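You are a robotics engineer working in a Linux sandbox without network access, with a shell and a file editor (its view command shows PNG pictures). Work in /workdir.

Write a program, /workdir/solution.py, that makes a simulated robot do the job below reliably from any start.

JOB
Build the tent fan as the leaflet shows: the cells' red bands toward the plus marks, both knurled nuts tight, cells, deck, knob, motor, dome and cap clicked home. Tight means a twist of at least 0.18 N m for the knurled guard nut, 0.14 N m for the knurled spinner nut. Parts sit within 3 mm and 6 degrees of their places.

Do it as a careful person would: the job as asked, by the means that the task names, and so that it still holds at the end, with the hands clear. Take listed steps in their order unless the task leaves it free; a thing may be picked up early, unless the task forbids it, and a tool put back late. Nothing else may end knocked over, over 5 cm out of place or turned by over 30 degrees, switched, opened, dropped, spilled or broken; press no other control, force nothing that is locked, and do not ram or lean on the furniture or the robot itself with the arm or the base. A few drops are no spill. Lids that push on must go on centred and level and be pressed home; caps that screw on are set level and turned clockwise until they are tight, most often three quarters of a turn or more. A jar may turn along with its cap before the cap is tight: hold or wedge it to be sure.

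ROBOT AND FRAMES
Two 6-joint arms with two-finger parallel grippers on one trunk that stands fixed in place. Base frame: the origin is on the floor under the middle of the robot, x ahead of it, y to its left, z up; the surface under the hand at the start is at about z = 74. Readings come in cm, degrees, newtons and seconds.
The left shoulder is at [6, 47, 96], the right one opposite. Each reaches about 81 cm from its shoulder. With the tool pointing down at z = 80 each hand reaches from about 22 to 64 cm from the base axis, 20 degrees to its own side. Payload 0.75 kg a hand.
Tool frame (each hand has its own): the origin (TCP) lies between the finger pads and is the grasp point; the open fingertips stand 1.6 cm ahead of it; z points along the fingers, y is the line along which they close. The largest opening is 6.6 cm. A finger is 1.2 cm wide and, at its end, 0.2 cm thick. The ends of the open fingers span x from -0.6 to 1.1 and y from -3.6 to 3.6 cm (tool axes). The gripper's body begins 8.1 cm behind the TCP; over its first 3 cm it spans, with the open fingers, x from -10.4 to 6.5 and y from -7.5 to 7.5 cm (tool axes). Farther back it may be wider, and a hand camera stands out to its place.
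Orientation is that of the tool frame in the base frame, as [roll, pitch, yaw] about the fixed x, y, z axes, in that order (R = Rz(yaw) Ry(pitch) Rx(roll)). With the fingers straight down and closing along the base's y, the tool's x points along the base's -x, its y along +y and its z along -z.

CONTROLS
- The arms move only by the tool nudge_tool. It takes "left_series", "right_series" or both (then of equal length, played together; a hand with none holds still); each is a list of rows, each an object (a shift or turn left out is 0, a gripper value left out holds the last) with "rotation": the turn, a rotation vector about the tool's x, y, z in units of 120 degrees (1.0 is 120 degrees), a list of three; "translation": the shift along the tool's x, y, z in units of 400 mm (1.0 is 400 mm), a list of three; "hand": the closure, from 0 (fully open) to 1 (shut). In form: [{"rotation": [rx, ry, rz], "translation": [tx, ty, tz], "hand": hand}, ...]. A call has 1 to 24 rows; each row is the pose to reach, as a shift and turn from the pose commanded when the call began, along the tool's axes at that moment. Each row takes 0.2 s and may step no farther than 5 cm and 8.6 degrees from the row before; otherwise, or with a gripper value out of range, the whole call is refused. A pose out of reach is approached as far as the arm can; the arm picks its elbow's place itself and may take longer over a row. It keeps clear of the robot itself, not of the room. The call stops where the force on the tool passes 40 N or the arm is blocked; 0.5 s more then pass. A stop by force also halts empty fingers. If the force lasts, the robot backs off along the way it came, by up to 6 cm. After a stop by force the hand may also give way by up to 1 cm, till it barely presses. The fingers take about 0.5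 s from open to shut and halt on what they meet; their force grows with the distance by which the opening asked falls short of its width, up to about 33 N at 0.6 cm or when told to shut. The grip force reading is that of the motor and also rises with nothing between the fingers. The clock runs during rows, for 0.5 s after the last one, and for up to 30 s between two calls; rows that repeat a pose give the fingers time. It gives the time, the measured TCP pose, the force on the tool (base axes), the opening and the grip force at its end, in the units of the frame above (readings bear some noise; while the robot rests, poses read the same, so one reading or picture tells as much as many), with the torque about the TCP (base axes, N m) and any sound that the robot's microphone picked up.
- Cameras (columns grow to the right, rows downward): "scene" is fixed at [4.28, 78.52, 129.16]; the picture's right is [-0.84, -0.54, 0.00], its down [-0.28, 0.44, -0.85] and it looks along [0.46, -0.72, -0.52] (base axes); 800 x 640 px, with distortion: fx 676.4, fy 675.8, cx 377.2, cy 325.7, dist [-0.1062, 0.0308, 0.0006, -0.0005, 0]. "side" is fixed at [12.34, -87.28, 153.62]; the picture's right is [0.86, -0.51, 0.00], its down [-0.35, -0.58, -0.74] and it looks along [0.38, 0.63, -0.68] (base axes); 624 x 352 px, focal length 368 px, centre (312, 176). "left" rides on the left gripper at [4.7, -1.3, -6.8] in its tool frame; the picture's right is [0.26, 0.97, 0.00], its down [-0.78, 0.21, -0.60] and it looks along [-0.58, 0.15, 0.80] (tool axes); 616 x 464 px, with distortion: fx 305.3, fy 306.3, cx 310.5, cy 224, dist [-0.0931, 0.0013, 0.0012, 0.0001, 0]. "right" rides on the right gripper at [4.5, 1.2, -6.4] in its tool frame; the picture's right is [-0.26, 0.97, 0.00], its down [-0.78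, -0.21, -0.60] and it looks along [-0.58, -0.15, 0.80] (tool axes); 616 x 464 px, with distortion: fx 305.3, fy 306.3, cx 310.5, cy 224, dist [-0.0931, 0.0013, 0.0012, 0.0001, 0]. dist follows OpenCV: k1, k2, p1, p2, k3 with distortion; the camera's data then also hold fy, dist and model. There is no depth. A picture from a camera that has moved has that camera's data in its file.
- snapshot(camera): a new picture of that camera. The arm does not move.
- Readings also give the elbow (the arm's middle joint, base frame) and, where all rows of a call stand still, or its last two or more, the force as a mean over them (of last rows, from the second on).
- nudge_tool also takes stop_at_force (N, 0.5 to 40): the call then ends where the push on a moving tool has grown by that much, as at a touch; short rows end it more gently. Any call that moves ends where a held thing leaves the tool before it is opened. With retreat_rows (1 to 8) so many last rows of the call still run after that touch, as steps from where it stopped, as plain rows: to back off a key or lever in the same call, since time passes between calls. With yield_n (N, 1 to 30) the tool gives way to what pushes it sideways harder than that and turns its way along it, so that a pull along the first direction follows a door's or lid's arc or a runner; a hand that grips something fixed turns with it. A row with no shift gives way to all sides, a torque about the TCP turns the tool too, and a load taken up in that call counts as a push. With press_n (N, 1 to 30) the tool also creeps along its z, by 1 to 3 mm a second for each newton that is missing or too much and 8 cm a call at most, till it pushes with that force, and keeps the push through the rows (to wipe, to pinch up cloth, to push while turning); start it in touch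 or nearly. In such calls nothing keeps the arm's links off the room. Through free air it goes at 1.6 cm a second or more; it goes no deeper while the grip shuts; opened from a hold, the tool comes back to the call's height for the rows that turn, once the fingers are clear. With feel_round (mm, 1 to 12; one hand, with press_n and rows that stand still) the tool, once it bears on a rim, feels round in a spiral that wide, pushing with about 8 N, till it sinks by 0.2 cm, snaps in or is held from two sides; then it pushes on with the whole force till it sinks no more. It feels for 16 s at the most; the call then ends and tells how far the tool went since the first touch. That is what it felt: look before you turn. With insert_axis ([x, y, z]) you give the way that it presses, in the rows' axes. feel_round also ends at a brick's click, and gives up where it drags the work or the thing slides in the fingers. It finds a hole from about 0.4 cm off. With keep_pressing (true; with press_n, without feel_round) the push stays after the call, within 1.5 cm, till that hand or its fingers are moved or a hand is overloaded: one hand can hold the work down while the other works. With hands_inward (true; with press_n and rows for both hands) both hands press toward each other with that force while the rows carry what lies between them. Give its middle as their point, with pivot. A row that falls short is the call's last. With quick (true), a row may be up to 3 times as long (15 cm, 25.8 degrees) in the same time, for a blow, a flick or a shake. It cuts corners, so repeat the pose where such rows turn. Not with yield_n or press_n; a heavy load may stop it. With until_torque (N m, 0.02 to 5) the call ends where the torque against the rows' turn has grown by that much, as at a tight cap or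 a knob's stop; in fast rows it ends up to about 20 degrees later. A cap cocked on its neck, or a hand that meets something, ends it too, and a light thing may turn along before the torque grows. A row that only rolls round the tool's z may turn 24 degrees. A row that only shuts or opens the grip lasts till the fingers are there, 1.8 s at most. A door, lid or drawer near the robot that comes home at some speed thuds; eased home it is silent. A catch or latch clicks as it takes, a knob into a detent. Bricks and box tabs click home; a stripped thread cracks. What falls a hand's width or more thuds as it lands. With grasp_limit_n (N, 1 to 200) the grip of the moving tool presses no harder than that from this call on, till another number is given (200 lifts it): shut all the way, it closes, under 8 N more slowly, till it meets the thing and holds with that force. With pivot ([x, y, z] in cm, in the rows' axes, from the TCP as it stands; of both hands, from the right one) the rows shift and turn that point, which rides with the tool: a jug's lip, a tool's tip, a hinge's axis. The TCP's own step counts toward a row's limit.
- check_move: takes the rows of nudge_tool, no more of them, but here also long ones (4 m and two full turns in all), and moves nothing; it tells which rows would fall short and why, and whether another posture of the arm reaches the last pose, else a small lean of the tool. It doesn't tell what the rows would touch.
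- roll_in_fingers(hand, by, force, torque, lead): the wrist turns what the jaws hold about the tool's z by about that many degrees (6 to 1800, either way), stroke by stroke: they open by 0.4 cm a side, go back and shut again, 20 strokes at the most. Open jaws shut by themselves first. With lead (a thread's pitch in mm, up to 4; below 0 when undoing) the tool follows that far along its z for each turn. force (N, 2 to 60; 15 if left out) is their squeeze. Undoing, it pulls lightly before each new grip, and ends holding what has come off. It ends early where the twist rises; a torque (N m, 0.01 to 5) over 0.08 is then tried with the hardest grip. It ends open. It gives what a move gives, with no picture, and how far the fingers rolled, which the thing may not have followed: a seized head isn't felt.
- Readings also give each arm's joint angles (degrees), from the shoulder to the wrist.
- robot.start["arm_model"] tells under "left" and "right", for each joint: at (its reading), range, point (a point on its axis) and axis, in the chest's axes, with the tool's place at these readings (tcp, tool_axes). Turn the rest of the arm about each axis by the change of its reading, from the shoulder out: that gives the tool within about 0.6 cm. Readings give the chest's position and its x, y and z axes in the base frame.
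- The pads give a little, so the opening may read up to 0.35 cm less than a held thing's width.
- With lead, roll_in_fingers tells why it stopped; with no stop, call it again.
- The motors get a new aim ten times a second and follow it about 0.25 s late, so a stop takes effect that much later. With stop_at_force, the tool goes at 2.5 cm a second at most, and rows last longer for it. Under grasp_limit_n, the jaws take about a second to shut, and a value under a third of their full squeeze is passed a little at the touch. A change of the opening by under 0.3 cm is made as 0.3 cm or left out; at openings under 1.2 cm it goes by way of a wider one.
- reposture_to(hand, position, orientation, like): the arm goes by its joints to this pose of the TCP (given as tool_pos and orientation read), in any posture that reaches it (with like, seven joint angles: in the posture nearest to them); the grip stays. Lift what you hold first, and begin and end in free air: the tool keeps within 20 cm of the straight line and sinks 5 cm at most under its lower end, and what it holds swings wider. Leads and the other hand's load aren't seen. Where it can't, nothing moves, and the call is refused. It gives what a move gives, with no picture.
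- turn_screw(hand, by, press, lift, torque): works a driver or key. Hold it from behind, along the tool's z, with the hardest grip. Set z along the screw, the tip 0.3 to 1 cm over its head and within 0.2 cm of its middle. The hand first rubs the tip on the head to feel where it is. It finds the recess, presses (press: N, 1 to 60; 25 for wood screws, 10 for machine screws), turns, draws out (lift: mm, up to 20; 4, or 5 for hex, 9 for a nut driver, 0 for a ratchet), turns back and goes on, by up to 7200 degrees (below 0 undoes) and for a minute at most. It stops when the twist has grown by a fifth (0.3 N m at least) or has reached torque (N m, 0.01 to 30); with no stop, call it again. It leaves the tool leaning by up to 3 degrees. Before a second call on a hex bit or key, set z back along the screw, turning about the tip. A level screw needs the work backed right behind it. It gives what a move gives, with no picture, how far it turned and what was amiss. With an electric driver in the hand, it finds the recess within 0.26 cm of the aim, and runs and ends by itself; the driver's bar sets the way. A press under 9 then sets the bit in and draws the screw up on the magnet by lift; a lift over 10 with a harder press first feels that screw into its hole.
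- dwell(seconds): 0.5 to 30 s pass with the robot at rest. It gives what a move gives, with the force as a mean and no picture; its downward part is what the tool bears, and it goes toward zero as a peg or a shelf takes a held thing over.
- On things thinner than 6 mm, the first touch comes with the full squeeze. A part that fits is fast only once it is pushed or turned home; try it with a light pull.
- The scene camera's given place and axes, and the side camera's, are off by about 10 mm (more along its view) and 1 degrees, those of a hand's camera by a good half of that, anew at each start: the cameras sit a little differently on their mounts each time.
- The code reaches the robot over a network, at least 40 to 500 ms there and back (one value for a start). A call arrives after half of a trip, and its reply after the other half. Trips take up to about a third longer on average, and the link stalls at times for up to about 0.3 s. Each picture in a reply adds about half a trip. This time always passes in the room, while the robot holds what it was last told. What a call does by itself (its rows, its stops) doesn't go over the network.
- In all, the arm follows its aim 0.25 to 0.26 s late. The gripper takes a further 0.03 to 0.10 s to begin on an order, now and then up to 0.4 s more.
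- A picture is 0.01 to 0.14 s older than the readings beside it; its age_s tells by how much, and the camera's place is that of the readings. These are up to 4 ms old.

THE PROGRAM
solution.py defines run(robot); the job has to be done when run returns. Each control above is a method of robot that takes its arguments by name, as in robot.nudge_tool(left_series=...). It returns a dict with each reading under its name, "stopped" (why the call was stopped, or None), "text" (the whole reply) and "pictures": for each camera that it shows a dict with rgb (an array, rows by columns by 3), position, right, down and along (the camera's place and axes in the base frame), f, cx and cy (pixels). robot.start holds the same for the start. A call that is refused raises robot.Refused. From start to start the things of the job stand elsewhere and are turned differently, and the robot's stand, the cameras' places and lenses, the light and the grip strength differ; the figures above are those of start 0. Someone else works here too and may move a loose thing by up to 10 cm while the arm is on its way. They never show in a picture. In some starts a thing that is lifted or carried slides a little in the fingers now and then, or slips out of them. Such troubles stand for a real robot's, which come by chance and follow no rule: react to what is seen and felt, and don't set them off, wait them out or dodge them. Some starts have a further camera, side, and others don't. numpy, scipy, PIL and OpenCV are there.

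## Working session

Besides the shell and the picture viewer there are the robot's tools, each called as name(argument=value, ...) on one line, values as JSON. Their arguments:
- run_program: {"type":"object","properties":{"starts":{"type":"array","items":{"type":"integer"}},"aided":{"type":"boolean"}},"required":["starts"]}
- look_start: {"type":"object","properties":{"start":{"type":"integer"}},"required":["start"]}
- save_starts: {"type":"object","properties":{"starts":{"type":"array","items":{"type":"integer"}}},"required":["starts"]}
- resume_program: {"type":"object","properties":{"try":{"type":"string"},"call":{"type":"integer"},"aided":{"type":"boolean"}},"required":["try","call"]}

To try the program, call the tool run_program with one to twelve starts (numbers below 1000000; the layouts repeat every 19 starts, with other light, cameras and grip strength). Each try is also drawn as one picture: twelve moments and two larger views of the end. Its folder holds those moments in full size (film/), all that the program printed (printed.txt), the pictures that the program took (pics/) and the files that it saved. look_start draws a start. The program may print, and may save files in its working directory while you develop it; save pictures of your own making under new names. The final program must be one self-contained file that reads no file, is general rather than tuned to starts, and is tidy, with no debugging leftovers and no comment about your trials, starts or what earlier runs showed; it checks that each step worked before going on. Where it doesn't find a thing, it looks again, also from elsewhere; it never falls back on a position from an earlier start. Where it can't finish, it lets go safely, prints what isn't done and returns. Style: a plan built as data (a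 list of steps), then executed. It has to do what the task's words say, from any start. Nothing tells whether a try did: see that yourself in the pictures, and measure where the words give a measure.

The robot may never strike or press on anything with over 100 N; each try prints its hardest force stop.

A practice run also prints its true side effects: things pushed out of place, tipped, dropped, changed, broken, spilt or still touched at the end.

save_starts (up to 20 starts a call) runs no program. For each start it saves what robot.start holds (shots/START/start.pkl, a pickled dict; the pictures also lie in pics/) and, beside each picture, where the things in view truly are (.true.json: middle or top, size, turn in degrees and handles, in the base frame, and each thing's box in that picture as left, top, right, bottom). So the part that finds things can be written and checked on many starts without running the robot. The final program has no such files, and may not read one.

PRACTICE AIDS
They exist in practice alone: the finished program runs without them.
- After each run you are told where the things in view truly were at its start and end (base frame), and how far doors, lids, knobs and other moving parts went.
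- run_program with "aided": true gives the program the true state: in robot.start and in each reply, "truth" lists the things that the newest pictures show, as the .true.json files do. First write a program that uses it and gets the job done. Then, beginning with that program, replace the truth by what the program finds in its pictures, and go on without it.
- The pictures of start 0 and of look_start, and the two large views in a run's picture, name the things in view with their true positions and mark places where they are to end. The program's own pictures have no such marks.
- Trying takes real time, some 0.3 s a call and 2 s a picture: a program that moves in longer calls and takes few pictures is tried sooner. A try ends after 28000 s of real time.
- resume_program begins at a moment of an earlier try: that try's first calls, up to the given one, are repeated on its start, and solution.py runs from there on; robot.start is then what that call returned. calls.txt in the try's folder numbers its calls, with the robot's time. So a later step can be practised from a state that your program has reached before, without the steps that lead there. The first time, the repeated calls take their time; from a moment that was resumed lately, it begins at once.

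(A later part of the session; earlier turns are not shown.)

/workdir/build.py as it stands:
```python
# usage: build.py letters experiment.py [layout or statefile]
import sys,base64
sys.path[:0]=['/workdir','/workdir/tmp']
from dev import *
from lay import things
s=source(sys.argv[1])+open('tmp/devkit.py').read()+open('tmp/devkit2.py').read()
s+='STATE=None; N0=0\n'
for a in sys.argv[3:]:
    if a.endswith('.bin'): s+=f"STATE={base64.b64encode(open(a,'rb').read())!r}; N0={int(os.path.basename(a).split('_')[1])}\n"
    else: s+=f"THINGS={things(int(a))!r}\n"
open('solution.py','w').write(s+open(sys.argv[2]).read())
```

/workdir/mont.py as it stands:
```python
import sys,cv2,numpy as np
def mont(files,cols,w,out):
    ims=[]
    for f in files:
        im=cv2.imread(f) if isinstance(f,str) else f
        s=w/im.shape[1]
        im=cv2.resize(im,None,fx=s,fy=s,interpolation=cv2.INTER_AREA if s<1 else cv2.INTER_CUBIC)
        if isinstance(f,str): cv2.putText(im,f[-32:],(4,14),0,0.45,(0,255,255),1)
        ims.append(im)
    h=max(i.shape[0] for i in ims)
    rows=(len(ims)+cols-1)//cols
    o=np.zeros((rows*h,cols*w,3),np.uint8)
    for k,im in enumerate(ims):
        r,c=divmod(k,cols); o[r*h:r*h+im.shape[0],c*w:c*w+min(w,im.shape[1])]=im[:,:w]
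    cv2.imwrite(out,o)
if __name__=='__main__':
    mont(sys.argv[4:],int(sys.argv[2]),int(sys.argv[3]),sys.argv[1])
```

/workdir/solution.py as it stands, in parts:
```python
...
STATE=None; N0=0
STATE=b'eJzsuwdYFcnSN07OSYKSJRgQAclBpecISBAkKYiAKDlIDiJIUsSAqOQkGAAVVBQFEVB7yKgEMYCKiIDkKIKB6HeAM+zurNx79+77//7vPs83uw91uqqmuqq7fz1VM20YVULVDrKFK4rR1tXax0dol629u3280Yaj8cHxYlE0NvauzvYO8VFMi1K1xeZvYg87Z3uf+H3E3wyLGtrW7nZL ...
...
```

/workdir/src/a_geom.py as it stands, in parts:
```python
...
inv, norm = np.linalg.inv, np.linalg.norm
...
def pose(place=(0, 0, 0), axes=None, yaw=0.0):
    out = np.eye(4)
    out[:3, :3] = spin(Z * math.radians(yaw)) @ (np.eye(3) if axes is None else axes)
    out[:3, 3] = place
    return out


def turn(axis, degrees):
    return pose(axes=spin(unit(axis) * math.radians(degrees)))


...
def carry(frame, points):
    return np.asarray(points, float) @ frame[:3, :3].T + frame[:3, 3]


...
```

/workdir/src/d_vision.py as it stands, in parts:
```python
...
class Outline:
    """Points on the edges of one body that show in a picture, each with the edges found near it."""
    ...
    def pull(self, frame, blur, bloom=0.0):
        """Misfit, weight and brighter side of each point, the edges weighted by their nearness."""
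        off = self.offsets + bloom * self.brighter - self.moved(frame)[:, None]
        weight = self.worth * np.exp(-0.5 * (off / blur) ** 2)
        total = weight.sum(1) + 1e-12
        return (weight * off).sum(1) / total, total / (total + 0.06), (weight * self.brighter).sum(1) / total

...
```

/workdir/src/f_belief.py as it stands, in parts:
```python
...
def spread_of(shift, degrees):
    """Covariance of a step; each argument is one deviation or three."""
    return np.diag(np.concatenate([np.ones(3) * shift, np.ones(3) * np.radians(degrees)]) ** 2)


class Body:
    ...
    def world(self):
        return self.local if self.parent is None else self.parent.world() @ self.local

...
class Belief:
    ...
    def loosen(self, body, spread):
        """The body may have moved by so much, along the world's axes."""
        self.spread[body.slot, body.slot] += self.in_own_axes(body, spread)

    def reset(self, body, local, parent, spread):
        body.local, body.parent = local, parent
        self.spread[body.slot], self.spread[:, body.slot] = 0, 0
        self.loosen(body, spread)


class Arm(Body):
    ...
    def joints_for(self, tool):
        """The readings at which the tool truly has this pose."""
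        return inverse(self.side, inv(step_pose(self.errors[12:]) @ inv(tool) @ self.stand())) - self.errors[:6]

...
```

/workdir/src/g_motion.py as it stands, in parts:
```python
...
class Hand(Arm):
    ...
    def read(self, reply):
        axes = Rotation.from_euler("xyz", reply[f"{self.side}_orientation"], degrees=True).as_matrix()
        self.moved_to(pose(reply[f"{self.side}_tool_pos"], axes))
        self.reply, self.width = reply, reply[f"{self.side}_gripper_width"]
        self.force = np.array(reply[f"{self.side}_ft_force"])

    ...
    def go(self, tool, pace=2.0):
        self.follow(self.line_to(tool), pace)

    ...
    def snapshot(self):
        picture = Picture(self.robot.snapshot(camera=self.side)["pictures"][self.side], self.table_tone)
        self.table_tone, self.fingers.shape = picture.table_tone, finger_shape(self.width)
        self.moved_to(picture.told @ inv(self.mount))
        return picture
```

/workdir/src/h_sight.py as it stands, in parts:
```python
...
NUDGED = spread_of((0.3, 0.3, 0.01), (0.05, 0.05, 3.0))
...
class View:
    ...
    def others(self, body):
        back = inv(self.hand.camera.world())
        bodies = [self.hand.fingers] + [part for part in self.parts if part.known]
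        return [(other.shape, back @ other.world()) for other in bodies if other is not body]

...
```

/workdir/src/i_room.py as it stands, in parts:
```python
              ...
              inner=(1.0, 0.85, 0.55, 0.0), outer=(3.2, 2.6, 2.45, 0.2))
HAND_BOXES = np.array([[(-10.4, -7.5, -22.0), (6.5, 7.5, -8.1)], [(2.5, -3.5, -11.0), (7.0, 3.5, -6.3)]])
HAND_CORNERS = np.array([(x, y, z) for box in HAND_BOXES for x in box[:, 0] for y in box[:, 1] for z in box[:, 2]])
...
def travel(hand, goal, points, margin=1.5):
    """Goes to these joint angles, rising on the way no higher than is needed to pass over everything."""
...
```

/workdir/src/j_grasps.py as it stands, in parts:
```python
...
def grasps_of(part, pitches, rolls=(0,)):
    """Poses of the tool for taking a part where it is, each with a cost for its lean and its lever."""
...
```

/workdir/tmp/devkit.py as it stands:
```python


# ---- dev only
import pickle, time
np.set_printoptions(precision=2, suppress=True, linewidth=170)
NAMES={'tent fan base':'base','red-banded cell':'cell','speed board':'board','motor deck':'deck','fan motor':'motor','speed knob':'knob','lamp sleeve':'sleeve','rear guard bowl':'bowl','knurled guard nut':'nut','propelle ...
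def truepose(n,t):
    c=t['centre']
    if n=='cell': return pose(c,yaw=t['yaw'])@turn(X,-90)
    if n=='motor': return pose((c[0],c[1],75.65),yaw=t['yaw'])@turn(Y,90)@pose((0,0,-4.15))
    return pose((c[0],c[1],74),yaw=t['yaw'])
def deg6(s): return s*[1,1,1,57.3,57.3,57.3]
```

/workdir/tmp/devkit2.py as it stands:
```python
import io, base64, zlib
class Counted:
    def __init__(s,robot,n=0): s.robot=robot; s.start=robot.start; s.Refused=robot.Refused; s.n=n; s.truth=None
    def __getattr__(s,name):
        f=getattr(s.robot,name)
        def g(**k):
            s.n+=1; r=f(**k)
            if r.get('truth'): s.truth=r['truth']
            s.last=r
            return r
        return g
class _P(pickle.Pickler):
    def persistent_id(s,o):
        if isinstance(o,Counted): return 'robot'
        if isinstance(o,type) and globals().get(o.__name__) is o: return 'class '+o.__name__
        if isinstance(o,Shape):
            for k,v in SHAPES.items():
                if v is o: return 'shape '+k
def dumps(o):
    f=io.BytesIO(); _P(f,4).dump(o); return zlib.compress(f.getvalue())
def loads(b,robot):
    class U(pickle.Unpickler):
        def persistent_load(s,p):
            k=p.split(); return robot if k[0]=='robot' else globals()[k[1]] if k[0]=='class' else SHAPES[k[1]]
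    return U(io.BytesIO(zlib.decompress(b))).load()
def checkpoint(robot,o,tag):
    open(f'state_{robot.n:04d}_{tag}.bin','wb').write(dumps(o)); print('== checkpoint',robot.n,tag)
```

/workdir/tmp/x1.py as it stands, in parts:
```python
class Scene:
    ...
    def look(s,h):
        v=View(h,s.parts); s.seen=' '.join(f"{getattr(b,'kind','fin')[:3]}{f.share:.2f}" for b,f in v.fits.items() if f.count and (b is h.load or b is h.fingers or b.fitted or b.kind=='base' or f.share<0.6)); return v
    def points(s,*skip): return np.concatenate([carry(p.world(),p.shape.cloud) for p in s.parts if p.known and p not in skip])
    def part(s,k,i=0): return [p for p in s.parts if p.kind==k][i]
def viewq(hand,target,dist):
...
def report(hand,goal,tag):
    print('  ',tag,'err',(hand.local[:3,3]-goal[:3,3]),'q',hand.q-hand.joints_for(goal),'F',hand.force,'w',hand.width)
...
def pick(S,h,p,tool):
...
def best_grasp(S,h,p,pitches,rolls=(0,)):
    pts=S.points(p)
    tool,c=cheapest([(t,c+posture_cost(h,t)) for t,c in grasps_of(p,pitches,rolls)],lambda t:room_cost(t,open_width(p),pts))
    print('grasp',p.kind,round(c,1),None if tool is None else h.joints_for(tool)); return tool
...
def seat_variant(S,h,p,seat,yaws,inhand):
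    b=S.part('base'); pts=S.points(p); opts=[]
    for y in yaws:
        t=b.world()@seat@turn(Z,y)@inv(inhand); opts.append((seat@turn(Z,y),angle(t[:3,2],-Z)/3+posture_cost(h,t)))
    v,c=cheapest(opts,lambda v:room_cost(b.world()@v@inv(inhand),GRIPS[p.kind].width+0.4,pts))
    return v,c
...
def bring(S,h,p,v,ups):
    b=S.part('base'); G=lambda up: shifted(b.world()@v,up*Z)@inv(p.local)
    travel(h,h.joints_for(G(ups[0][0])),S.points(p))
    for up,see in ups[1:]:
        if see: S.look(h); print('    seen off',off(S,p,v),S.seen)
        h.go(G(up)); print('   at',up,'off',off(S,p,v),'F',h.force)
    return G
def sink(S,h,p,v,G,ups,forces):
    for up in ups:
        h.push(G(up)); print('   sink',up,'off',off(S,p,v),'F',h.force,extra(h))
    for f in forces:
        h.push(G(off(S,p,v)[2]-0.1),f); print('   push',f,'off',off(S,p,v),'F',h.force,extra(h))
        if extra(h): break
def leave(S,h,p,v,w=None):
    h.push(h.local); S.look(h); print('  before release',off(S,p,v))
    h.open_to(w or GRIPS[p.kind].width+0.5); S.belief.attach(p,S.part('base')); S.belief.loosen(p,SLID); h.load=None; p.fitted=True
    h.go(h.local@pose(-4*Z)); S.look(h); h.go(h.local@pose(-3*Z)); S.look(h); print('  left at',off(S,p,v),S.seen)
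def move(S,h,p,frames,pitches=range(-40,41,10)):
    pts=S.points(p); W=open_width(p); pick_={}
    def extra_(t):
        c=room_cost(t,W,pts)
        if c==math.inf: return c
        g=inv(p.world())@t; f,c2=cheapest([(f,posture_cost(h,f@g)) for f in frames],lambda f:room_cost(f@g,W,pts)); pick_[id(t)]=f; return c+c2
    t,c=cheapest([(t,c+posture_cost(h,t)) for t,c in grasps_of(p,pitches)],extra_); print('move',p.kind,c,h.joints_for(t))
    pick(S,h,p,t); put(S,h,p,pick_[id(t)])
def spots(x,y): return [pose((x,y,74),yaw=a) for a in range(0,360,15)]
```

resume_program(try="014_start12", call=201)

```text
start 12: the program ran to its end; ended at 322 s after 116 calls; force stops 0; side effects: none; picture: runs/015_start12/film.png
truly, at the start (base frame, cm): tent fan base middle [41.9, -2.1, 75.5], turned -8.0 degrees; speed board middle [27.6, 18.7, 75.6], turned 25.0 degrees; lamp sleeve middle [31.7, 44.8, 75.4], turned -116.0 degrees; rear guard bowl middle [63.4, 43.5, 75.9], turned 95.0 degrees; propeller middle [44.6, -26.0, 75.2], turned 155.0 degrees; red-banded cell middle [27.5, 32.3, 74.9], turned -159.0 degrees; red-banded cell middle [30.6, 9.3, 74.9], turned -69.0 degrees; red-banded cell middle [41.1, 24.6, 74.9], turned -31.0 degrees; red-banded cell middle [38.9, 10.3, 74.9], turned 61.0 degrees; motor deck middle [55.8, 14.0, 74.9], turned 1.0 degrees; speed knob middle [52.3, 2.4, 74.7], turned 171.0 degrees; fan motor middle [53.6, 27.2, 75.6], turned -31.0 degrees; knurled guard nut middle [56.5, -6.5, 74.6], turned 51.0 degrees; knurled spinner nut middle [32.5, -28.1, 74.8], turned -92.0 degrees; domed guard middle [45.6, -47.0, 76.1], turned 147.0 degrees; hub cap middle [60.3, -18.8, 74.7], turned -172.0 degrees
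truly, at the end (base frame, cm): tent fan base middle [45.7, 39.4, 75.5], turned 20.0 degrees; speed board middle [48.4, 35.8, 76.8], turned 19.0 degrees; lamp sleeve middle [31.7, 44.8, 75.4], turned -116.0 degrees; rear guard bowl middle [63.4, 43.5, 75.9], turned 95.0 degrees; propeller middle [44.6, -26.0, 75.2], turned 155.0 degrees; red-banded cell middle [49.0, 42.6, 75.5], turned 20.0 degrees; red-banded cell middle [41.1, 39.7, 75.5], turned 20.0 degrees; red-banded cell middle [46.3, 41.6, 75.5], turned 20.0 degrees; red-banded cell middle [43.7, 40.7, 75.5], turned 20.0 degrees; motor deck middle [45.7, 39.4, 77.5], turned 20.0 degrees; speed knob middle [51.2, 36.7, 78.2], turned -102.0 degrees; fan motor middle [53.6, 27.2, 75.6], turned -31.0 degrees; knurled guard nut middle [56.5, -6.5, 74.6], turned 51.0 degrees; knurled spinner nut middle [32.5, -28.1, 74.8], turned -92.0 degrees; domed guard middle [45.6, -47.0, 76.1], turned 147.0 degrees; hub cap middle [60.3, -18.8, 74.7], turned -172.0 degrees
0.4  2.1]
    seen off [ 0.03 -0.09  3.6  -0.13 -0.13 -0.37] fin0.88 dec0.88
   at 2.4 off [-0.04  0.03  2.41 -0.11 -0.27 -0.16] F [ 0.6 -0.9  1.8]
    seen off [-0.02  0.02  2.43 -0.04 -0.3  -0.16] fin0.88 dec0.87
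   at 1.6 off [ 0.13 -0.13  1.57 -0.06  0.22  0.41] F [-5.4  1.1  1.1]
   at 1.0 off [-0.04  0.12  1.01  0.01 -0.11 -0.21] F [ 1.4 -0.9  1.8]
== checkpoint 246 deck
   sink 0.7 off [-0.06  0.14  0.62  0.07 -0.04 -0.22] F [-0.7  0.1  1.6] []
   sink 0.5 off [-0.11  0.14  0.37  0.13  0.03 -0.22] F [-1.5  0.4  1.5] []
   sink 0.3 off [-0.06  0.11  0.24  0.06 -0.03 -0.23] F [ 0.8 -0.4  2.3] []
   sink 0.1 off [-0.03  0.11  0.15  0.06 -0.03 -0.23] F [-0.5  0.6  4.7] []
   push 8 off [-0.02  0.13  0.12  0.13  0.04 -0.23] F [ 0.5  0.3 14.4] []
   push 15 off [-0.06  0.15  0.01  0.27  0.04 -0.13] F [-2.7  0.  21.8] ['heard: snap']
  before release [ 0.25 -0.16  0.07  0.32  0.09  0.35]
  left at [ 0.12 -0.04  0.13  0.    0.18 -0.04] fin0.88 dec0.80 bas0.81 boa0.74
== checkpoint 259 deckin
move knob 2.8629309694534393 [44.13 61.37 48.75 -1.32 49.95  6.81]
  width 2.07
  inhand [ 0.3  -0.17 -0.08  0.74  1.01  0.68] fin0.57 kno0.83
placed [0.07 0.15 0.03 0.27 0.73 0.16]
grasp knob 0.0 [ 43.97  33.38 103.52   0.24  42.88   0.12]
  width 2.1
  inhand [-0.01 -0.13  0.03  2.34  0.28  0.46] fin0.86 kno0.82
5.665994064350696
    seen off [-0.28  0.06  4.01 -0.17 -0.26 -0.03] fin0.86 kno0.79 dec0.91 boa0.72
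   at 2.7 off [ 0.01 -0.12  2.74  0.04  0.04 -0.1 ] F [-5.9  0.9  2. ]
    seen off [ 0.24 -0.19  2.73 -0.11  0.   -0.29] fin0.85 kno0.80 dec0.91
   at 1.9 off [-0.06 -0.01  1.84 -0.1   0.21 -0.2 ] F [0.9 0.  2.5]
    seen off [-0.06 -0.02  1.87 -0.23 -0.13 -0.08] fin0.85 kno0.76 dec0.89
   at 1.3 off [ 0.   -0.03  1.28 -0.09  0.    0.33] F [-5.9  0.6  1.8]
== checkpoint 303 knob
   sink 1.0 off [ 0.08 -0.07  1.05 -0.2  -0.17  0.32] F [-4.4  0.5  1.8] []
   sink 0.8 off [ 0.16 -0.04  0.87 -0.16 -0.3   0.  ] F [-3.6  0.4  1.8] []
   sink 0.6 off [ 0.17 -0.07  0.69 -0.08 -0.35 -0.11] F [-3.8  1.1  2.6] []
   sink 0.4 off [ 0.21 -0.08  0.5  -0.08 -0.35 -0.01] F [-3.3  1.   2.2] []
   sink 0.2 off [ 0.22 -0.08  0.31 -0.08 -0.35 -0.02] F [-3.9  0.9  1.4] []
   push 8 off [ 0.27 -0.1   0.17 -0.19 -0.52 -0.03] F [-5.2 -0.6 10.9] []
   push 15 off [ 0.26 -0.1   0.05 -0.19 -0.51 -0.13] F [-0.2  0.  18.5] ['heard: snap']
  before release [ 0.28 -0.13  0.1  -0.14 -0.8  -0.64]
  left at [ 0.17 -0.06  0.2  -1.47  0.94 -1.96] fin0.88 dec0.93 kno0.79
== checkpoint 317 knobin
```

```bash
cd /workdir && head -27 runs/015*/printed.txt | cut -c1-150
```

```text
move deck 1.0745381367563818 [33.4  56.96 54.62  0.1  58.47  5.34]
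  width 4.44
  inhand [ 0.13 -0.07  0.12 -0.16 -0.48 -0.25] fin0.83 dec0.83
placed [ 0.01 -0.07 -0.   -0.02  0.33 -0.56]
grasp deck 0.0 [ 43.57  32.46 103.49   1.46  44.13  -1.98]
  width 4.5
  inhand [-0.05  0.05  0.09 -0.24  0.25 -0.05] fin0.89 dec0.88
    seen off [-0.35 -0.19  4.89 -0.18  0.64 -0.05] fin0.88 dec0.88
   at 3.5 off [ 0.07 -0.11  3.58 -0.15 -0.07 -0.31] F [ 0.7 -0.4  2.1]
    seen off [ 0.03 -0.09  3.6  -0.13 -0.13 -0.37] fin0.88 dec0.88
   at 2.4 off [-0.04  0.03  2.41 -0.11 -0.27 -0.16] F [ 0.6 -0.9  1.8]
    seen off [-0.02  0.02  2.43 -0.04 -0.3  -0.16] fin0.88 dec0.87
   at 1.6 off [ 0.13 -0.13  1.57 -0.06  0.22  0.41] F [-5.4  1.1  1.1]
   at 1.0 off [-0.04  0.12  1.01  0.01 -0.11 -0.21] F [ 1.4 -0.9  1.8]
== checkpoint 246 deck
   sink 0.7 off [-0.06  0.14  0.62  0.07 -0.04 -0.22] F [-0.7  0.1  1.6] []
   sink 0.5 off [-0.11  0.14  0.37  0.13  0.03 -0.22] F [-1.5  0.4  1.5] []
   sink 0.3 off [-0.06  0.11  0.24  0.06 -0.03 -0.23] F [ 0.8 -0.4  2.3] []
   sink 0.1 off [-0.03  0.11  0.15  0.06 -0.03 -0.23] F [-0.5  0.6  4.7] []
   push 8 off [-0.02  0.13  0.12  0.13  0.04 -0.23] F [ 0.5  0.3 14.4] []
   push 15 off [-0.06  0.15  0.01  0.27  0.04 -0.13] F [-2.7  0.  21.8] ['heard: snap']
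  before release [ 0.25 -0.16  0.07  0.32  0.09  0.35]
  left at [ 0.12 -0.04  0.13  0.    0.18 -0.04] fin0.88 dec0.80 bas0.81 boa0.74
== checkpoint 259 deckin
move knob 2.8629309694534393 [44.13 61.37 48.75 -1.32 49.95  6.81]
  width 2.07
  inhand [ 0.3  -0.17 -0.08  0.74  1.01  0.68] fin0.57 kno0.83
```

```bash
cd /workdir && cat >> tmp/devkit2.py <<'EOF'
def overlay(v,n):
    pic=v.picture; im=cv2.resize((255*(pic.rgb[:,:,::-1]/255)**0.7).astype(np.uint8),None,fx=2,fy=2,interpolation=cv2.INTER_CUBIC); cam=v.hand.camera.world()
    for b,f in v.fits.items():
        fr=inv(cam)@b.world(); o=Outline(pic,[(b.shape,fr),*v.others(b)],0,cam[2,:3],3,spacing=4)
        if not o.count: continue
        for p,w in zip(o.pixels,o.pull(fr,1.0)[1]):
            cv2.circle(im,tuple(((p+0.5)*32-8).astype(int)),16,(0,255,0) if w>0.5 else (0,0,255),-1,cv2.LINE_AA,4)
    cv2.putText(im,str(n),(5,25),0,0.9,(0,255,255),2); cv2.imwrite(f'ov_{n:04d}.jpg',im,[cv2.IMWRITE_JPEG_QUALITY,88])
EOF
sed -i 's/v=View(h,s.parts); s.seen=/v=View(h,s.parts); overlay(v,h.robot.n); s.seen=str(h.robot.n)+" "+/' tmp/x1.py
cat > tmp/x1b.py <<'EOF'
def run(robot):
    robot=Counted(robot,N0); S=loads(base64.b64decode(STATE),robot); L,R=S.hands['left'],S.hands['right']
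    B=S.belief; base=S.part('base')
    for p,v in ((S.part('deck'),pose((0,0,2.55))),(S.part('knob'),pose((4.2,-4.3,3.5)))): B.reset(p,v,base,spread_of(0.03,0.2))
    B.loosen(base,NUDGED)
    p=S.part('motor')
    move(S,L,p,[pose((38,18,75.65),yaw=a)@turn(Y,90)@pose((0,0,-2.1)) for a in (123,138,153)],[0])
    move(S,L,p,spots(38,18),(-45,-40,-35,35,40,45)); checkpoint(robot,S,'stood')
    t=best_grasp(S,L,p,[0]); pick(S,L,p,t)
    v,c=seat_variant(S,L,p,pose((0,0,3.35)),range(0,360,90),p.local); print(c)
    G=bring(S,L,p,v,[(4,0),(2.7,1),(1.9,1),(1.3,1)]); checkpoint(robot,S,'motor')
    sink(S,L,p,v,G,[1.0,0.8,0.6,0.4,0.2],[8,15,20,25,30])
    leave(S,L,p,v); checkpoint(robot,S,'motorin')
EOF
cat tmp/x1.py tmp/x1b.py > tmp/x.py; ./py build.py abcdefghij tmp/x.py runs/015_start12/state_0317*.bin
```

```text
(no output)
```

resume_program(try="015_start12", call=317)

```text
start 12: the program crashed; ended at 358 s after 32 calls; force stops 1, the hardest at 46 N; side effects: none; picture: runs/016_start12/film.png
truly, at the start (base frame, cm): tent fan base middle [41.9, -2.1, 75.5], turned -8.0 degrees; speed board middle [27.6, 18.7, 75.6], turned 25.0 degrees; lamp sleeve middle [31.7, 44.8, 75.4], turned -116.0 degrees; rear guard bowl middle [63.4, 43.5, 75.9], turned 95.0 degrees; propeller middle [44.6, -26.0, 75.2], turned 155.0 degrees; red-banded cell middle [27.5, 32.3, 74.9], turned -159.0 degrees; red-banded cell middle [30.6, 9.3, 74.9], turned -69.0 degrees; red-banded cell middle [41.1, 24.6, 74.9], turned -31.0 degrees; red-banded cell middle [38.9, 10.3, 74.9], turned 61.0 degrees; motor deck middle [55.8, 14.0, 74.9], turned 1.0 degrees; speed knob middle [52.3, 2.4, 74.7], turned 171.0 degrees; fan motor middle [53.6, 27.2, 75.6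], turned -31.0 degrees; knurled guard nut middle [56.5, -6.5, 74.6], turned 51.0 degrees; knurled spinner nut middle [32.5, -28.1, 74.8], turned -92.0 degrees; domed guard middle [45.6, -47.0, 76.1], turned 147.0 degrees; hub cap middle [60.3, -18.8, 74.7], turned -172.0 degrees
truly, at the end (base frame, cm): tent fan base middle [45.7, 39.4, 75.5], turned 20.0 degrees; speed board middle [48.4, 35.8, 76.8], turned 19.0 degrees; lamp sleeve middle [31.7, 44.8, 75.4], turned -116.0 degrees; rear guard bowl middle [63.4, 43.5, 75.9], turned 95.0 degrees; propeller middle [44.6, -26.0, 75.2], turned 155.0 degrees; red-banded cell middle [49.0, 42.6, 75.5], turned 20.0 degrees; red-banded cell middle [41.1, 39.7, 75.5], turned 20.0 degrees; red-banded cell middle [46.3, 41.6, 75.5], turned 20.0 degrees; red-banded cell middle [43.7, 40.7, 75.5], turned 20.0 degrees; motor deck middle [45.7, 39.4, 77.5], turned 20.0 degrees; speed knob middle [51.2, 36.7, 78.2], turned -102.0 degrees; fan motor middle [36.8, 20.3, 75.3], turned 91.0 degrees; knurled guard nut middle [56.5, -6.5, 74.6], turned 51.0 degrees; knurled spinner nut middle [32.5, -28.1, 74.8], turned -92.0 degrees; domed guard middle [45.6, -47.0, 76.1], turned 147.0 degrees; hub cap middle [60.3, -18.8, 74.7], turned -172.0 degrees
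move motor 1.8845295118028642 [21.87 43.89 80.32  1.31 55.79 -8.97]
  width 3.18
  inhand [ 0.11  0.01 -0.09 -0.21 -0.93 -0.7 ] 330 fin0.87 mot0.60 kno0.87
placed [ 0.13 -0.04  0.08  0.08  0.14 -0.29]
move motor 10.520530678206308 [ 34.46  27.5  131.87 141.    22.14  20.54]
Traceback (most recent call last):
  File "solution.py", line 1154, in run
    move(S,L,p,spots(38,18),(-45,-40,-35,35,40,45)); checkpoint(robot,S,'stood')
    ~~~~^^^^^^^^^^^^^^^^^^^^^^^^^^^^^^^^^^^^^^^^^^^
  File "solution.py", line 1145, in move
    pick(S,h,p,t); put(S,h,p,pick_[id(t)])
    ~~~~^^^^^^^^^
  File "solution.py", line 1096, in pick
    goal=p.world()@g@pose(-back*Z); h.go(goal)
                                    ~~~~^^^^^^
  File "solution.py", line 783, in go
    self.follow(self.line_to(tool), pace)
    ~~~~~~~~~~~^^^^^^^^^^^^^^^^^^^^^^^^^^
  File "solution.py", line 772, in follow
    raise Trouble(f"the {self.side} arm was stopped: {stopped}")
<run_path>.Trouble: the left arm was stopped: stopped in row 1 (left hand): the force on the tool passed its limit at 46 N (the readings are from after the stop); the commanded pose is now the measured one
```

```bash
cd /workdir && ls runs/016*/ runs/016*/film; tail -12 runs/016*/calls.txt; python3 mont.py tmp/m.png 3 620 $(ls runs/016*/ov_*.jpg | tail -4) $(ls runs/016*/film/* | tail -2)
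```

```text
runs/016_start12/:
calls.txt
film
film.png
ov_0320.jpg
ov_0322.jpg
ov_0326.jpg
ov_0328.jpg
ov_0330.jpg
ov_0333.jpg
ov_0335.jpg
ov_0339.jpg
ov_0342.jpg
ov_0345.jpg
ov_0347.jpg
pics
printed.txt
solution.py

runs/016_start12/film:
00_214s.png
01_225s.png
02_238s.png
03_250s.png
04_264s.png
05_281s.png
06_281s.png
07_296s.png
08_312s.png
09_330s.png
10_348s.png
11_358s.png
338 344.9 s nudge_tool
339 344.9 s snapshot
340 346.9 s nudge_tool
341 348.2 s nudge_tool
342 348.4 s snapshot
343 349.6 s nudge_tool
344 353.3 s nudge_tool
345 353.3 s snapshot
346 355.9 s nudge_tool
347 356.0 s snapshot
348 356.9 s nudge_tool
349 357.9 s nudge_tool
```

View /workdir/tmp/m.png

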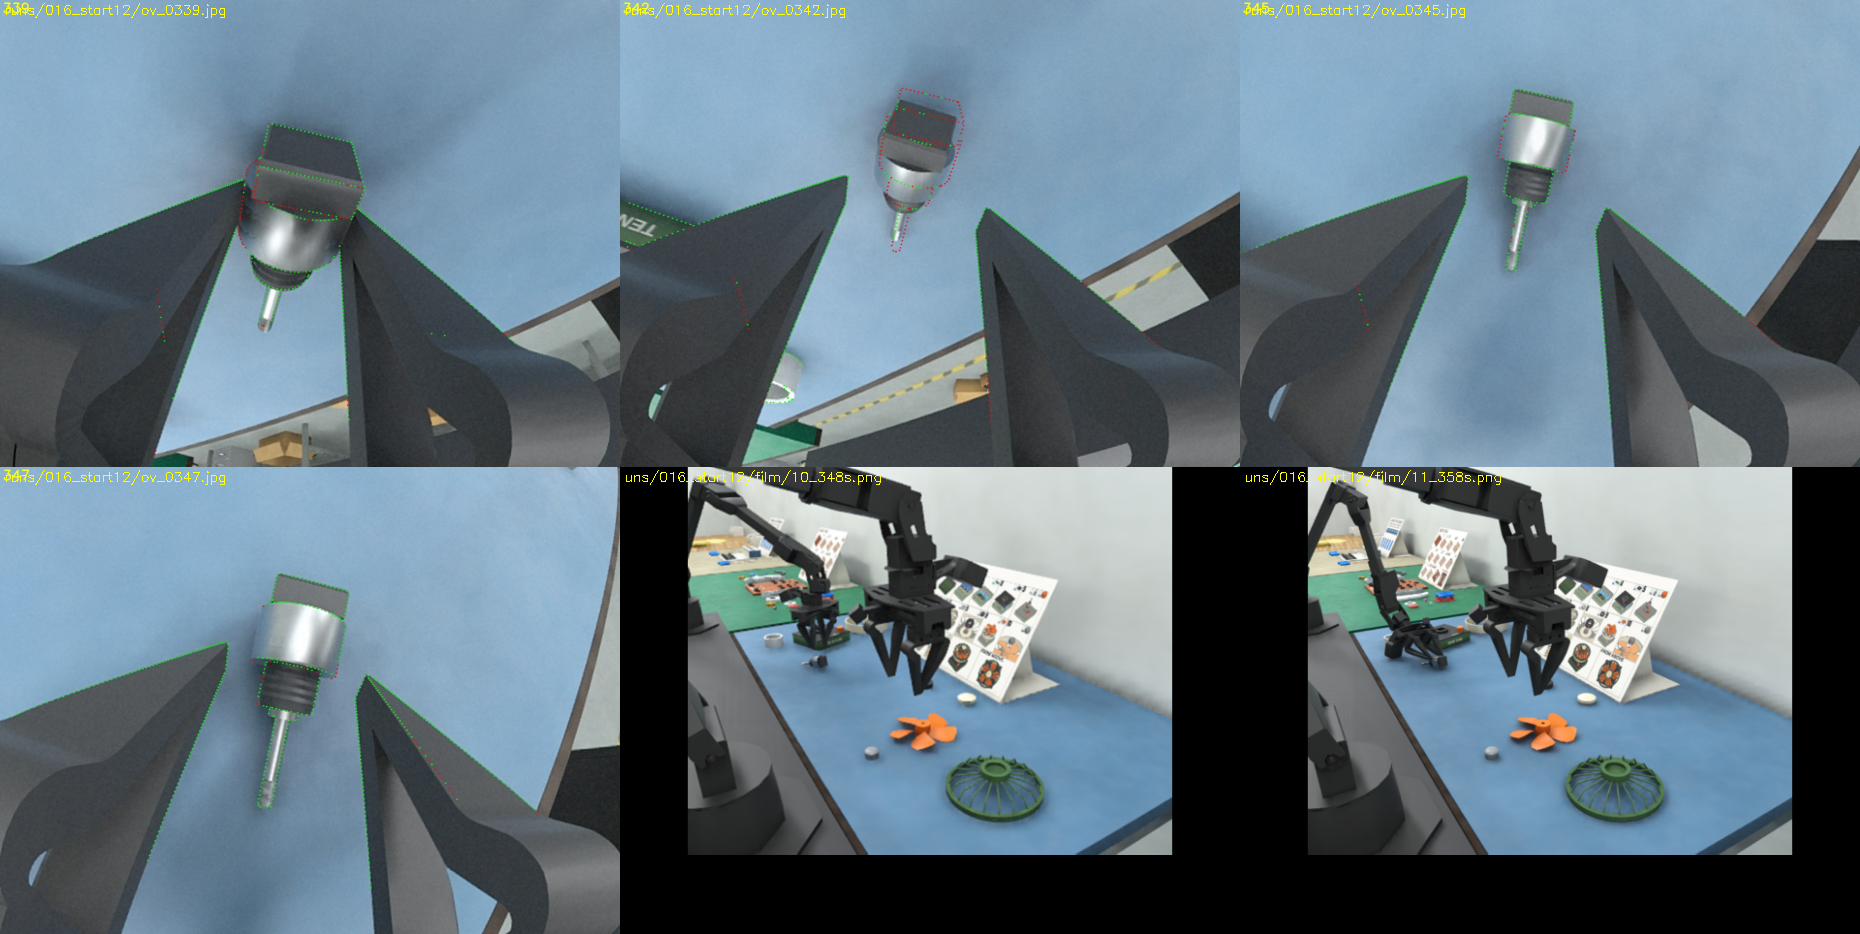

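```bash
cd /workdir && cat > tmp/x1b.py <<'EOF'
def run(robot):
    robot=Counted(robot,N0); S=loads(base64.b64decode(STATE),robot); L,R=S.hands['left'],S.hands['right']
    B=S.belief; base=S.part('base')
    for p,v in ((S.part('deck'),pose((0,0,2.55))),(S.part('knob'),pose((4.2,-4.3,3.5)))): B.reset(p,v,base,spread_of(0.03,0.2))
    B.loosen(base,NUDGED)
    p=S.part('motor')
    move(S,L,p,[pose((38,18,75.65),yaw=a)@turn(Y,90)@pose((0,0,-2.1)) for a in (123,138,153)],[0]); checkpoint(robot,S,'turned')
    h=L; t=min([t for t,c in grasps_of(p,(-40,40)) if t[:3,2]@p.world()[:3,2]<0 and t[2,0]>0],key=lambda t:0); g=inv(p.world())@t
    travel(h,h.joints_for(t@pose(-6*Z)),S.points())
    for back in (4,2.5,1.8,1.2,0.9,0.6,0.3,0):
        S.look(h); print(p.world()[:3,2:].T,S.seen)
        goal=p.world()@g@pose(-back*Z)
        try: h.go(goal)
        except Trouble as e: print(e); break
        report(h,goal,back); print(h.reply['left_joint angles'],h.reply['left_ft_torque'],carry(h.local,HAND_CORNERS)[:,2].min())
    S.look(h); robot.snapshot(camera='scene'); robot.snapshot(camera='side')
EOF
cat tmp/x1.py tmp/x1b.py > tmp/x.py; ./py build.py abcdefghij tmp/x.py runs/015_start12/state_0317*.bin
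```

```text
(no output)
```

resume_program(try="015_start12", call=317)

```text
start 12: the program ran to its end; ended at 361 s after 41 calls; force stops 1, the hardest at 48 N; side effects: none; picture: runs/017_start12/film.png
truly, at the start (base frame, cm): tent fan base middle [41.9, -2.1, 75.5], turned -8.0 degrees; speed board middle [27.6, 18.7, 75.6], turned 25.0 degrees; lamp sleeve middle [31.7, 44.8, 75.4], turned -116.0 degrees; rear guard bowl middle [63.4, 43.5, 75.9], turned 95.0 degrees; propeller middle [44.6, -26.0, 75.2], turned 155.0 degrees; red-banded cell middle [27.5, 32.3, 74.9], turned -159.0 degrees; red-banded cell middle [30.6, 9.3, 74.9], turned -69.0 degrees; red-banded cell middle [41.1, 24.6, 74.9], turned -31.0 degrees; red-banded cell middle [38.9, 10.3, 74.9], turned 61.0 degrees; motor deck middle [55.8, 14.0, 74.9], turned 1.0 degrees; speed knob middle [52.3, 2.4, 74.7], turned 171.0 degrees; fan motor middle [53.6, 27.2, 75.6], turned -31.0 degrees; knurled guard nut middle [56.5, -6.5, 74.6], turned 51.0 degrees; knurled spinner nut middle [32.5, -28.1, 74.8], turned -92.0 degrees; domed guard middle [45.6, -47.0, 76.1], turned 147.0 degrees; hub cap middle [60.3, -18.8, 74.7], turned -172.0 degrees
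truly, at the end (base frame, cm): tent fan base middle [45.7, 39.4, 75.5], turned 20.0 degrees; lamp sleeve middle [31.7, 44.8, 75.4], turned -116.0 degrees; rear guard bowl middle [63.4, 43.5, 75.9], turned 95.0 degrees; propeller middle [44.6, -26.0, 75.2], turned 155.0 degrees; motor deck middle [45.7, 39.4, 77.5], turned 20.0 degrees; speed knob middle [51.2, 36.7, 78.2], turned -102.0 degrees; fan motor middle [36.8, 20.2, 75.3], turned 109.0 degrees; knurled guard nut middle [56.5, -6.5, 74.6], turned 51.0 degrees; knurled spinner nut middle [32.5, -28.1, 74.8], turned -92.0 degrees; domed guard middle [45.6, -47.0, 76.1], turned 147.0 degrees; hub cap middle [60.3, -18.8, 74.7], turned -172.0 degrees; leaflet middle [75.1, -2.6, 87.3], turned -89.0 degrees
move motor 1.8845295118028642 [21.87 43.89 80.32  1.31 55.79 -8.97]
  width 3.18
  inhand [ 0.12 -0.   -0.02 -0.63 -1.07  2.01] 330 fin0.88 mot0.60 kno0.89
placed [ 0.13 -0.12  0.16 -0.09 -0.17 -0.73]
== checkpoint 342 turned
[[-0.53  0.82 -0.23]
 [38.99 16.84 75.99]] 344 fin0.87
   4 err [ 0.08 -0.09  0.05] q [-0.01  0.2  -0.1   0.13  0.51 -0.1 ] F [ 2.3 -1.5  2.1] w 4.38
[25.3, 27.0, 0.0, 143.2, 141.8, 46.0, 11.8] [0.14, 0.05, -0.05] 74.51514133444508
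[[-0.53  0.81 -0.24]
 [38.99 16.84 76.07]] 346 fin0.85
   2.5 err [0.18 0.04 0.13] q [ 0.04 -0.28 -0.01  0.57 -0.25 -0.2 ] F [-1.1  1.9  2.8] w 4.38
[26.2, 29.6, 0.0, 140.7, 142.9, 46.3, 11.8] [0.18, 0.07, -0.06] 73.60740205684965
[[-0.53  0.81 -0.24]
 [38.97 16.85 76.1 ]] 348 fin0.85
   1.8 err [-0.04 -0.03 -0.05] q [ 0.12  0.04 -0.02  0.1  -0.09  0.13] F [-2.9  2.3  4.1] w 4.38
[26.9, 31.3, 0.0, 139.7, 143.2, 47.1, 11.8] [0.15, 0.09, -0.07] 72.91736982309203
[[-0.53  0.81 -0.25]
 [38.98 16.85 76.11]] 350 fin0.85
   1.2 err [0.07 0.   0.11] q [-0.12 -0.21 -0.08 -0.37 -0.2   0.43] F [-2.6  2.6  3.9] w 4.38
[27.1, 32.1, 0.0, 138.6, 143.3, 47.2, 12.1] [-0.09, -0.08, -0.07] 72.63494967367606
[[-0.53  0.81 -0.25]
 [38.97 16.84 76.12]] 352 fin0.85
   0.9 err [0.03 0.23 0.24] q [-0.43 -0.57  0.35 -0.47 -0.09  0.58] F [-9.6  9.6 27.7] w 4.38
[27.0, 32.3, 0.0, 138.5, 143.2, 47.4, 12.5] [3.58, 1.89, 0.31] 72.52147627403389
[[-0.53  0.81 -0.25]
 [38.98 16.85 76.13]] 354 fin0.85
the left arm was stopped: stopped in row 1 (left hand): the force on the tool passed its limit at 48 N (the readings are from after the stop); the commanded pose is now the measured one
```

```bash
cd /workdir && python3 - <<'EOF'
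s=open('src/i_room.py').read()
a=s.index('HAND_BOXES ='); b=s.index('HAND_CORNERS')
s=s[:a]+'''HAND_BOXES = np.array([[(-7.5, -7.5, -22.0), (6.0, 7.5, -8.1)], [(-10.4, -3.5, -16.0), (0.0, 3.5, -9.8)],
                       [(2.5, -3.8, -11.0), (6.6, 3.8, -5.8)]])
'''+s[b:]
open('src/i_room.py','w').write(s)
EOF
cat > tmp/x1b.py <<'EOF'
def run(robot):
    robot=Counted(robot,N0); S=loads(base64.b64decode(STATE),robot); L,R=S.hands['left'],S.hands['right']
    p=S.part('motor')
    travel(L,viewq(L,p.world()[:3,3],20),S.points()); S.belief.loosen(p,spread_of(0.3,8)); S.look(L);  print(p.world(),S.seen); S.belief.loosen(p,spread_of(0.1,2)); S.look(L);  print(p.world(),S.seen)
    move(S,L,p,spots(38,18)+spots(30,26)+spots(44,22),(-55,-50,-45,45,50,55)); checkpoint(robot,S,'stood')
    t=best_grasp(S,L,p,[0]); pick(S,L,p,t)
    v,c=seat_variant(S,L,p,pose((0,0,3.35)),range(0,360,90),p.local); print(c)
    G=bring(S,L,p,v,[(4,0),(2.7,1),(1.9,1),(1.3,1)]); checkpoint(robot,S,'motor')
    sink(S,L,p,v,G,[1.0,0.8,0.6,0.4,0.2],[8,15,20,25,30])
    leave(S,L,p,v); checkpoint(robot,S,'motorin')
EOF
cat tmp/x1.py tmp/x1b.py > tmp/x.py; ./py build.py abcdefghij tmp/x.py runs/017_start12/state_0342*.bin
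```

```text
(no output)
```

resume_program(try="017_start12", call=342)

```text
start 12: the program crashed; ended at 351 s after 3 calls; force stops 0; side effects: none; picture: runs/018_start12/film.png
truly, at the start (base frame, cm): tent fan base middle [41.9, -2.1, 75.5], turned -8.0 degrees; speed board middle [27.6, 18.7, 75.6], turned 25.0 degrees; lamp sleeve middle [31.7, 44.8, 75.4], turned -116.0 degrees; rear guard bowl middle [63.4, 43.5, 75.9], turned 95.0 degrees; propeller middle [44.6, -26.0, 75.2], turned 155.0 degrees; red-banded cell middle [27.5, 32.3, 74.9], turned -159.0 degrees; red-banded cell middle [30.6, 9.3, 74.9], turned -69.0 degrees; red-banded cell middle [41.1, 24.6, 74.9], turned -31.0 degrees; red-banded cell middle [38.9, 10.3, 74.9], turned 61.0 degrees; motor deck middle [55.8, 14.0, 74.9], turned 1.0 degrees; speed knob middle [52.3, 2.4, 74.7], turned 171.0 degrees; fan motor middle [53.6, 27.2, 75.6], turned -31.0 degrees; knurled guard nut middle [56.5, -6.5, 74.6], turned 51.0 degrees; knurled spinner nut middle [32.5, -28.1, 74.8], turned -92.0 degrees; domed guard middle [45.6, -47.0, 76.1], turned 147.0 degrees; hub cap middle [60.3, -18.8, 74.7], turned -172.0 degrees
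truly, at the end (base frame, cm): tent fan base middle [45.7, 39.4, 75.5], turned 20.0 degrees; lamp sleeve middle [31.7, 44.8, 75.4], turned -116.0 degrees; rear guard bowl middle [63.4, 43.5, 75.9], turned 95.0 degrees; propeller middle [44.6, -26.0, 75.2], turned 155.0 degrees; motor deck middle [45.7, 39.4, 77.5], turned 20.0 degrees; speed knob middle [51.2, 36.7, 78.2], turned -102.0 degrees; fan motor middle [36.8, 20.2, 75.3], turned 109.0 degrees; knurled guard nut middle [56.5, -6.5, 74.6], turned 51.0 degrees; knurled spinner nut middle [32.5, -28.1, 74.8], turned -92.0 degrees; domed guard middle [45.6, -47.0, 76.1], turned 147.0 degrees; hub cap middle [60.3, -18.8, 74.7], turned -172.0 degrees; leaflet middle [75.1, -2.6, 87.3], turned -89.0 degrees
[[ 0.11 -0.85 -0.52 38.99]
 [-0.28 -0.53  0.8  16.98]
 [-0.95  0.06 -0.29 75.9 ]
 [ 0.    0.    0.    1.  ]] 344 fin0.88 dec0.88 bas0.84
[[ 0.12 -0.85 -0.52 39.  ]
 [-0.27 -0.53  0.8  16.98]
 [-0.95  0.05 -0.29 75.94]
 [ 0.    0.    0.    1.  ]] 345 fin0.88 dec0.89 bas0.84
Traceback (most recent call last):
ValueError: not enough values to unpack (expected 2, got 0)

During handling of the above exception, another exception occurred:

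Traceback (most recent call last):
  File "solution.py", line 1152, in run
    move(S,L,p,spots(38,18)+spots(30,26)+spots(44,22),(-55,-50,-45,45,50,55)); checkpoint(robot,S,'stood')
    ~~~~^^^^^^^^^^^^^^^^^^^^^^^^^^^^^^^^^^^^^^^^^^^^^^^^^^^^^^^^^^^^^^^^^^^^^
  File "solution.py", line 1145, in move
    t,c=cheapest([(t,c+posture_cost(h,t)) for t,c in grasps_of(p,pitches)],extra_); print('move',p.kind,c,h.joints_for(t))
                                                                                                          ~~~~~~~~~~~~^^^
  File "solution.py", line 637, in joints_for
    return inverse(self.side, inv(step_pose(self.errors[12:]) @ inv(tool) @ self.stand())) - self.errors[:6]
                                                                ~~~^^^^^^
numpy.linalg.LinAlgError: 0-dimensional array given. Array must be at least two-dimensional
```

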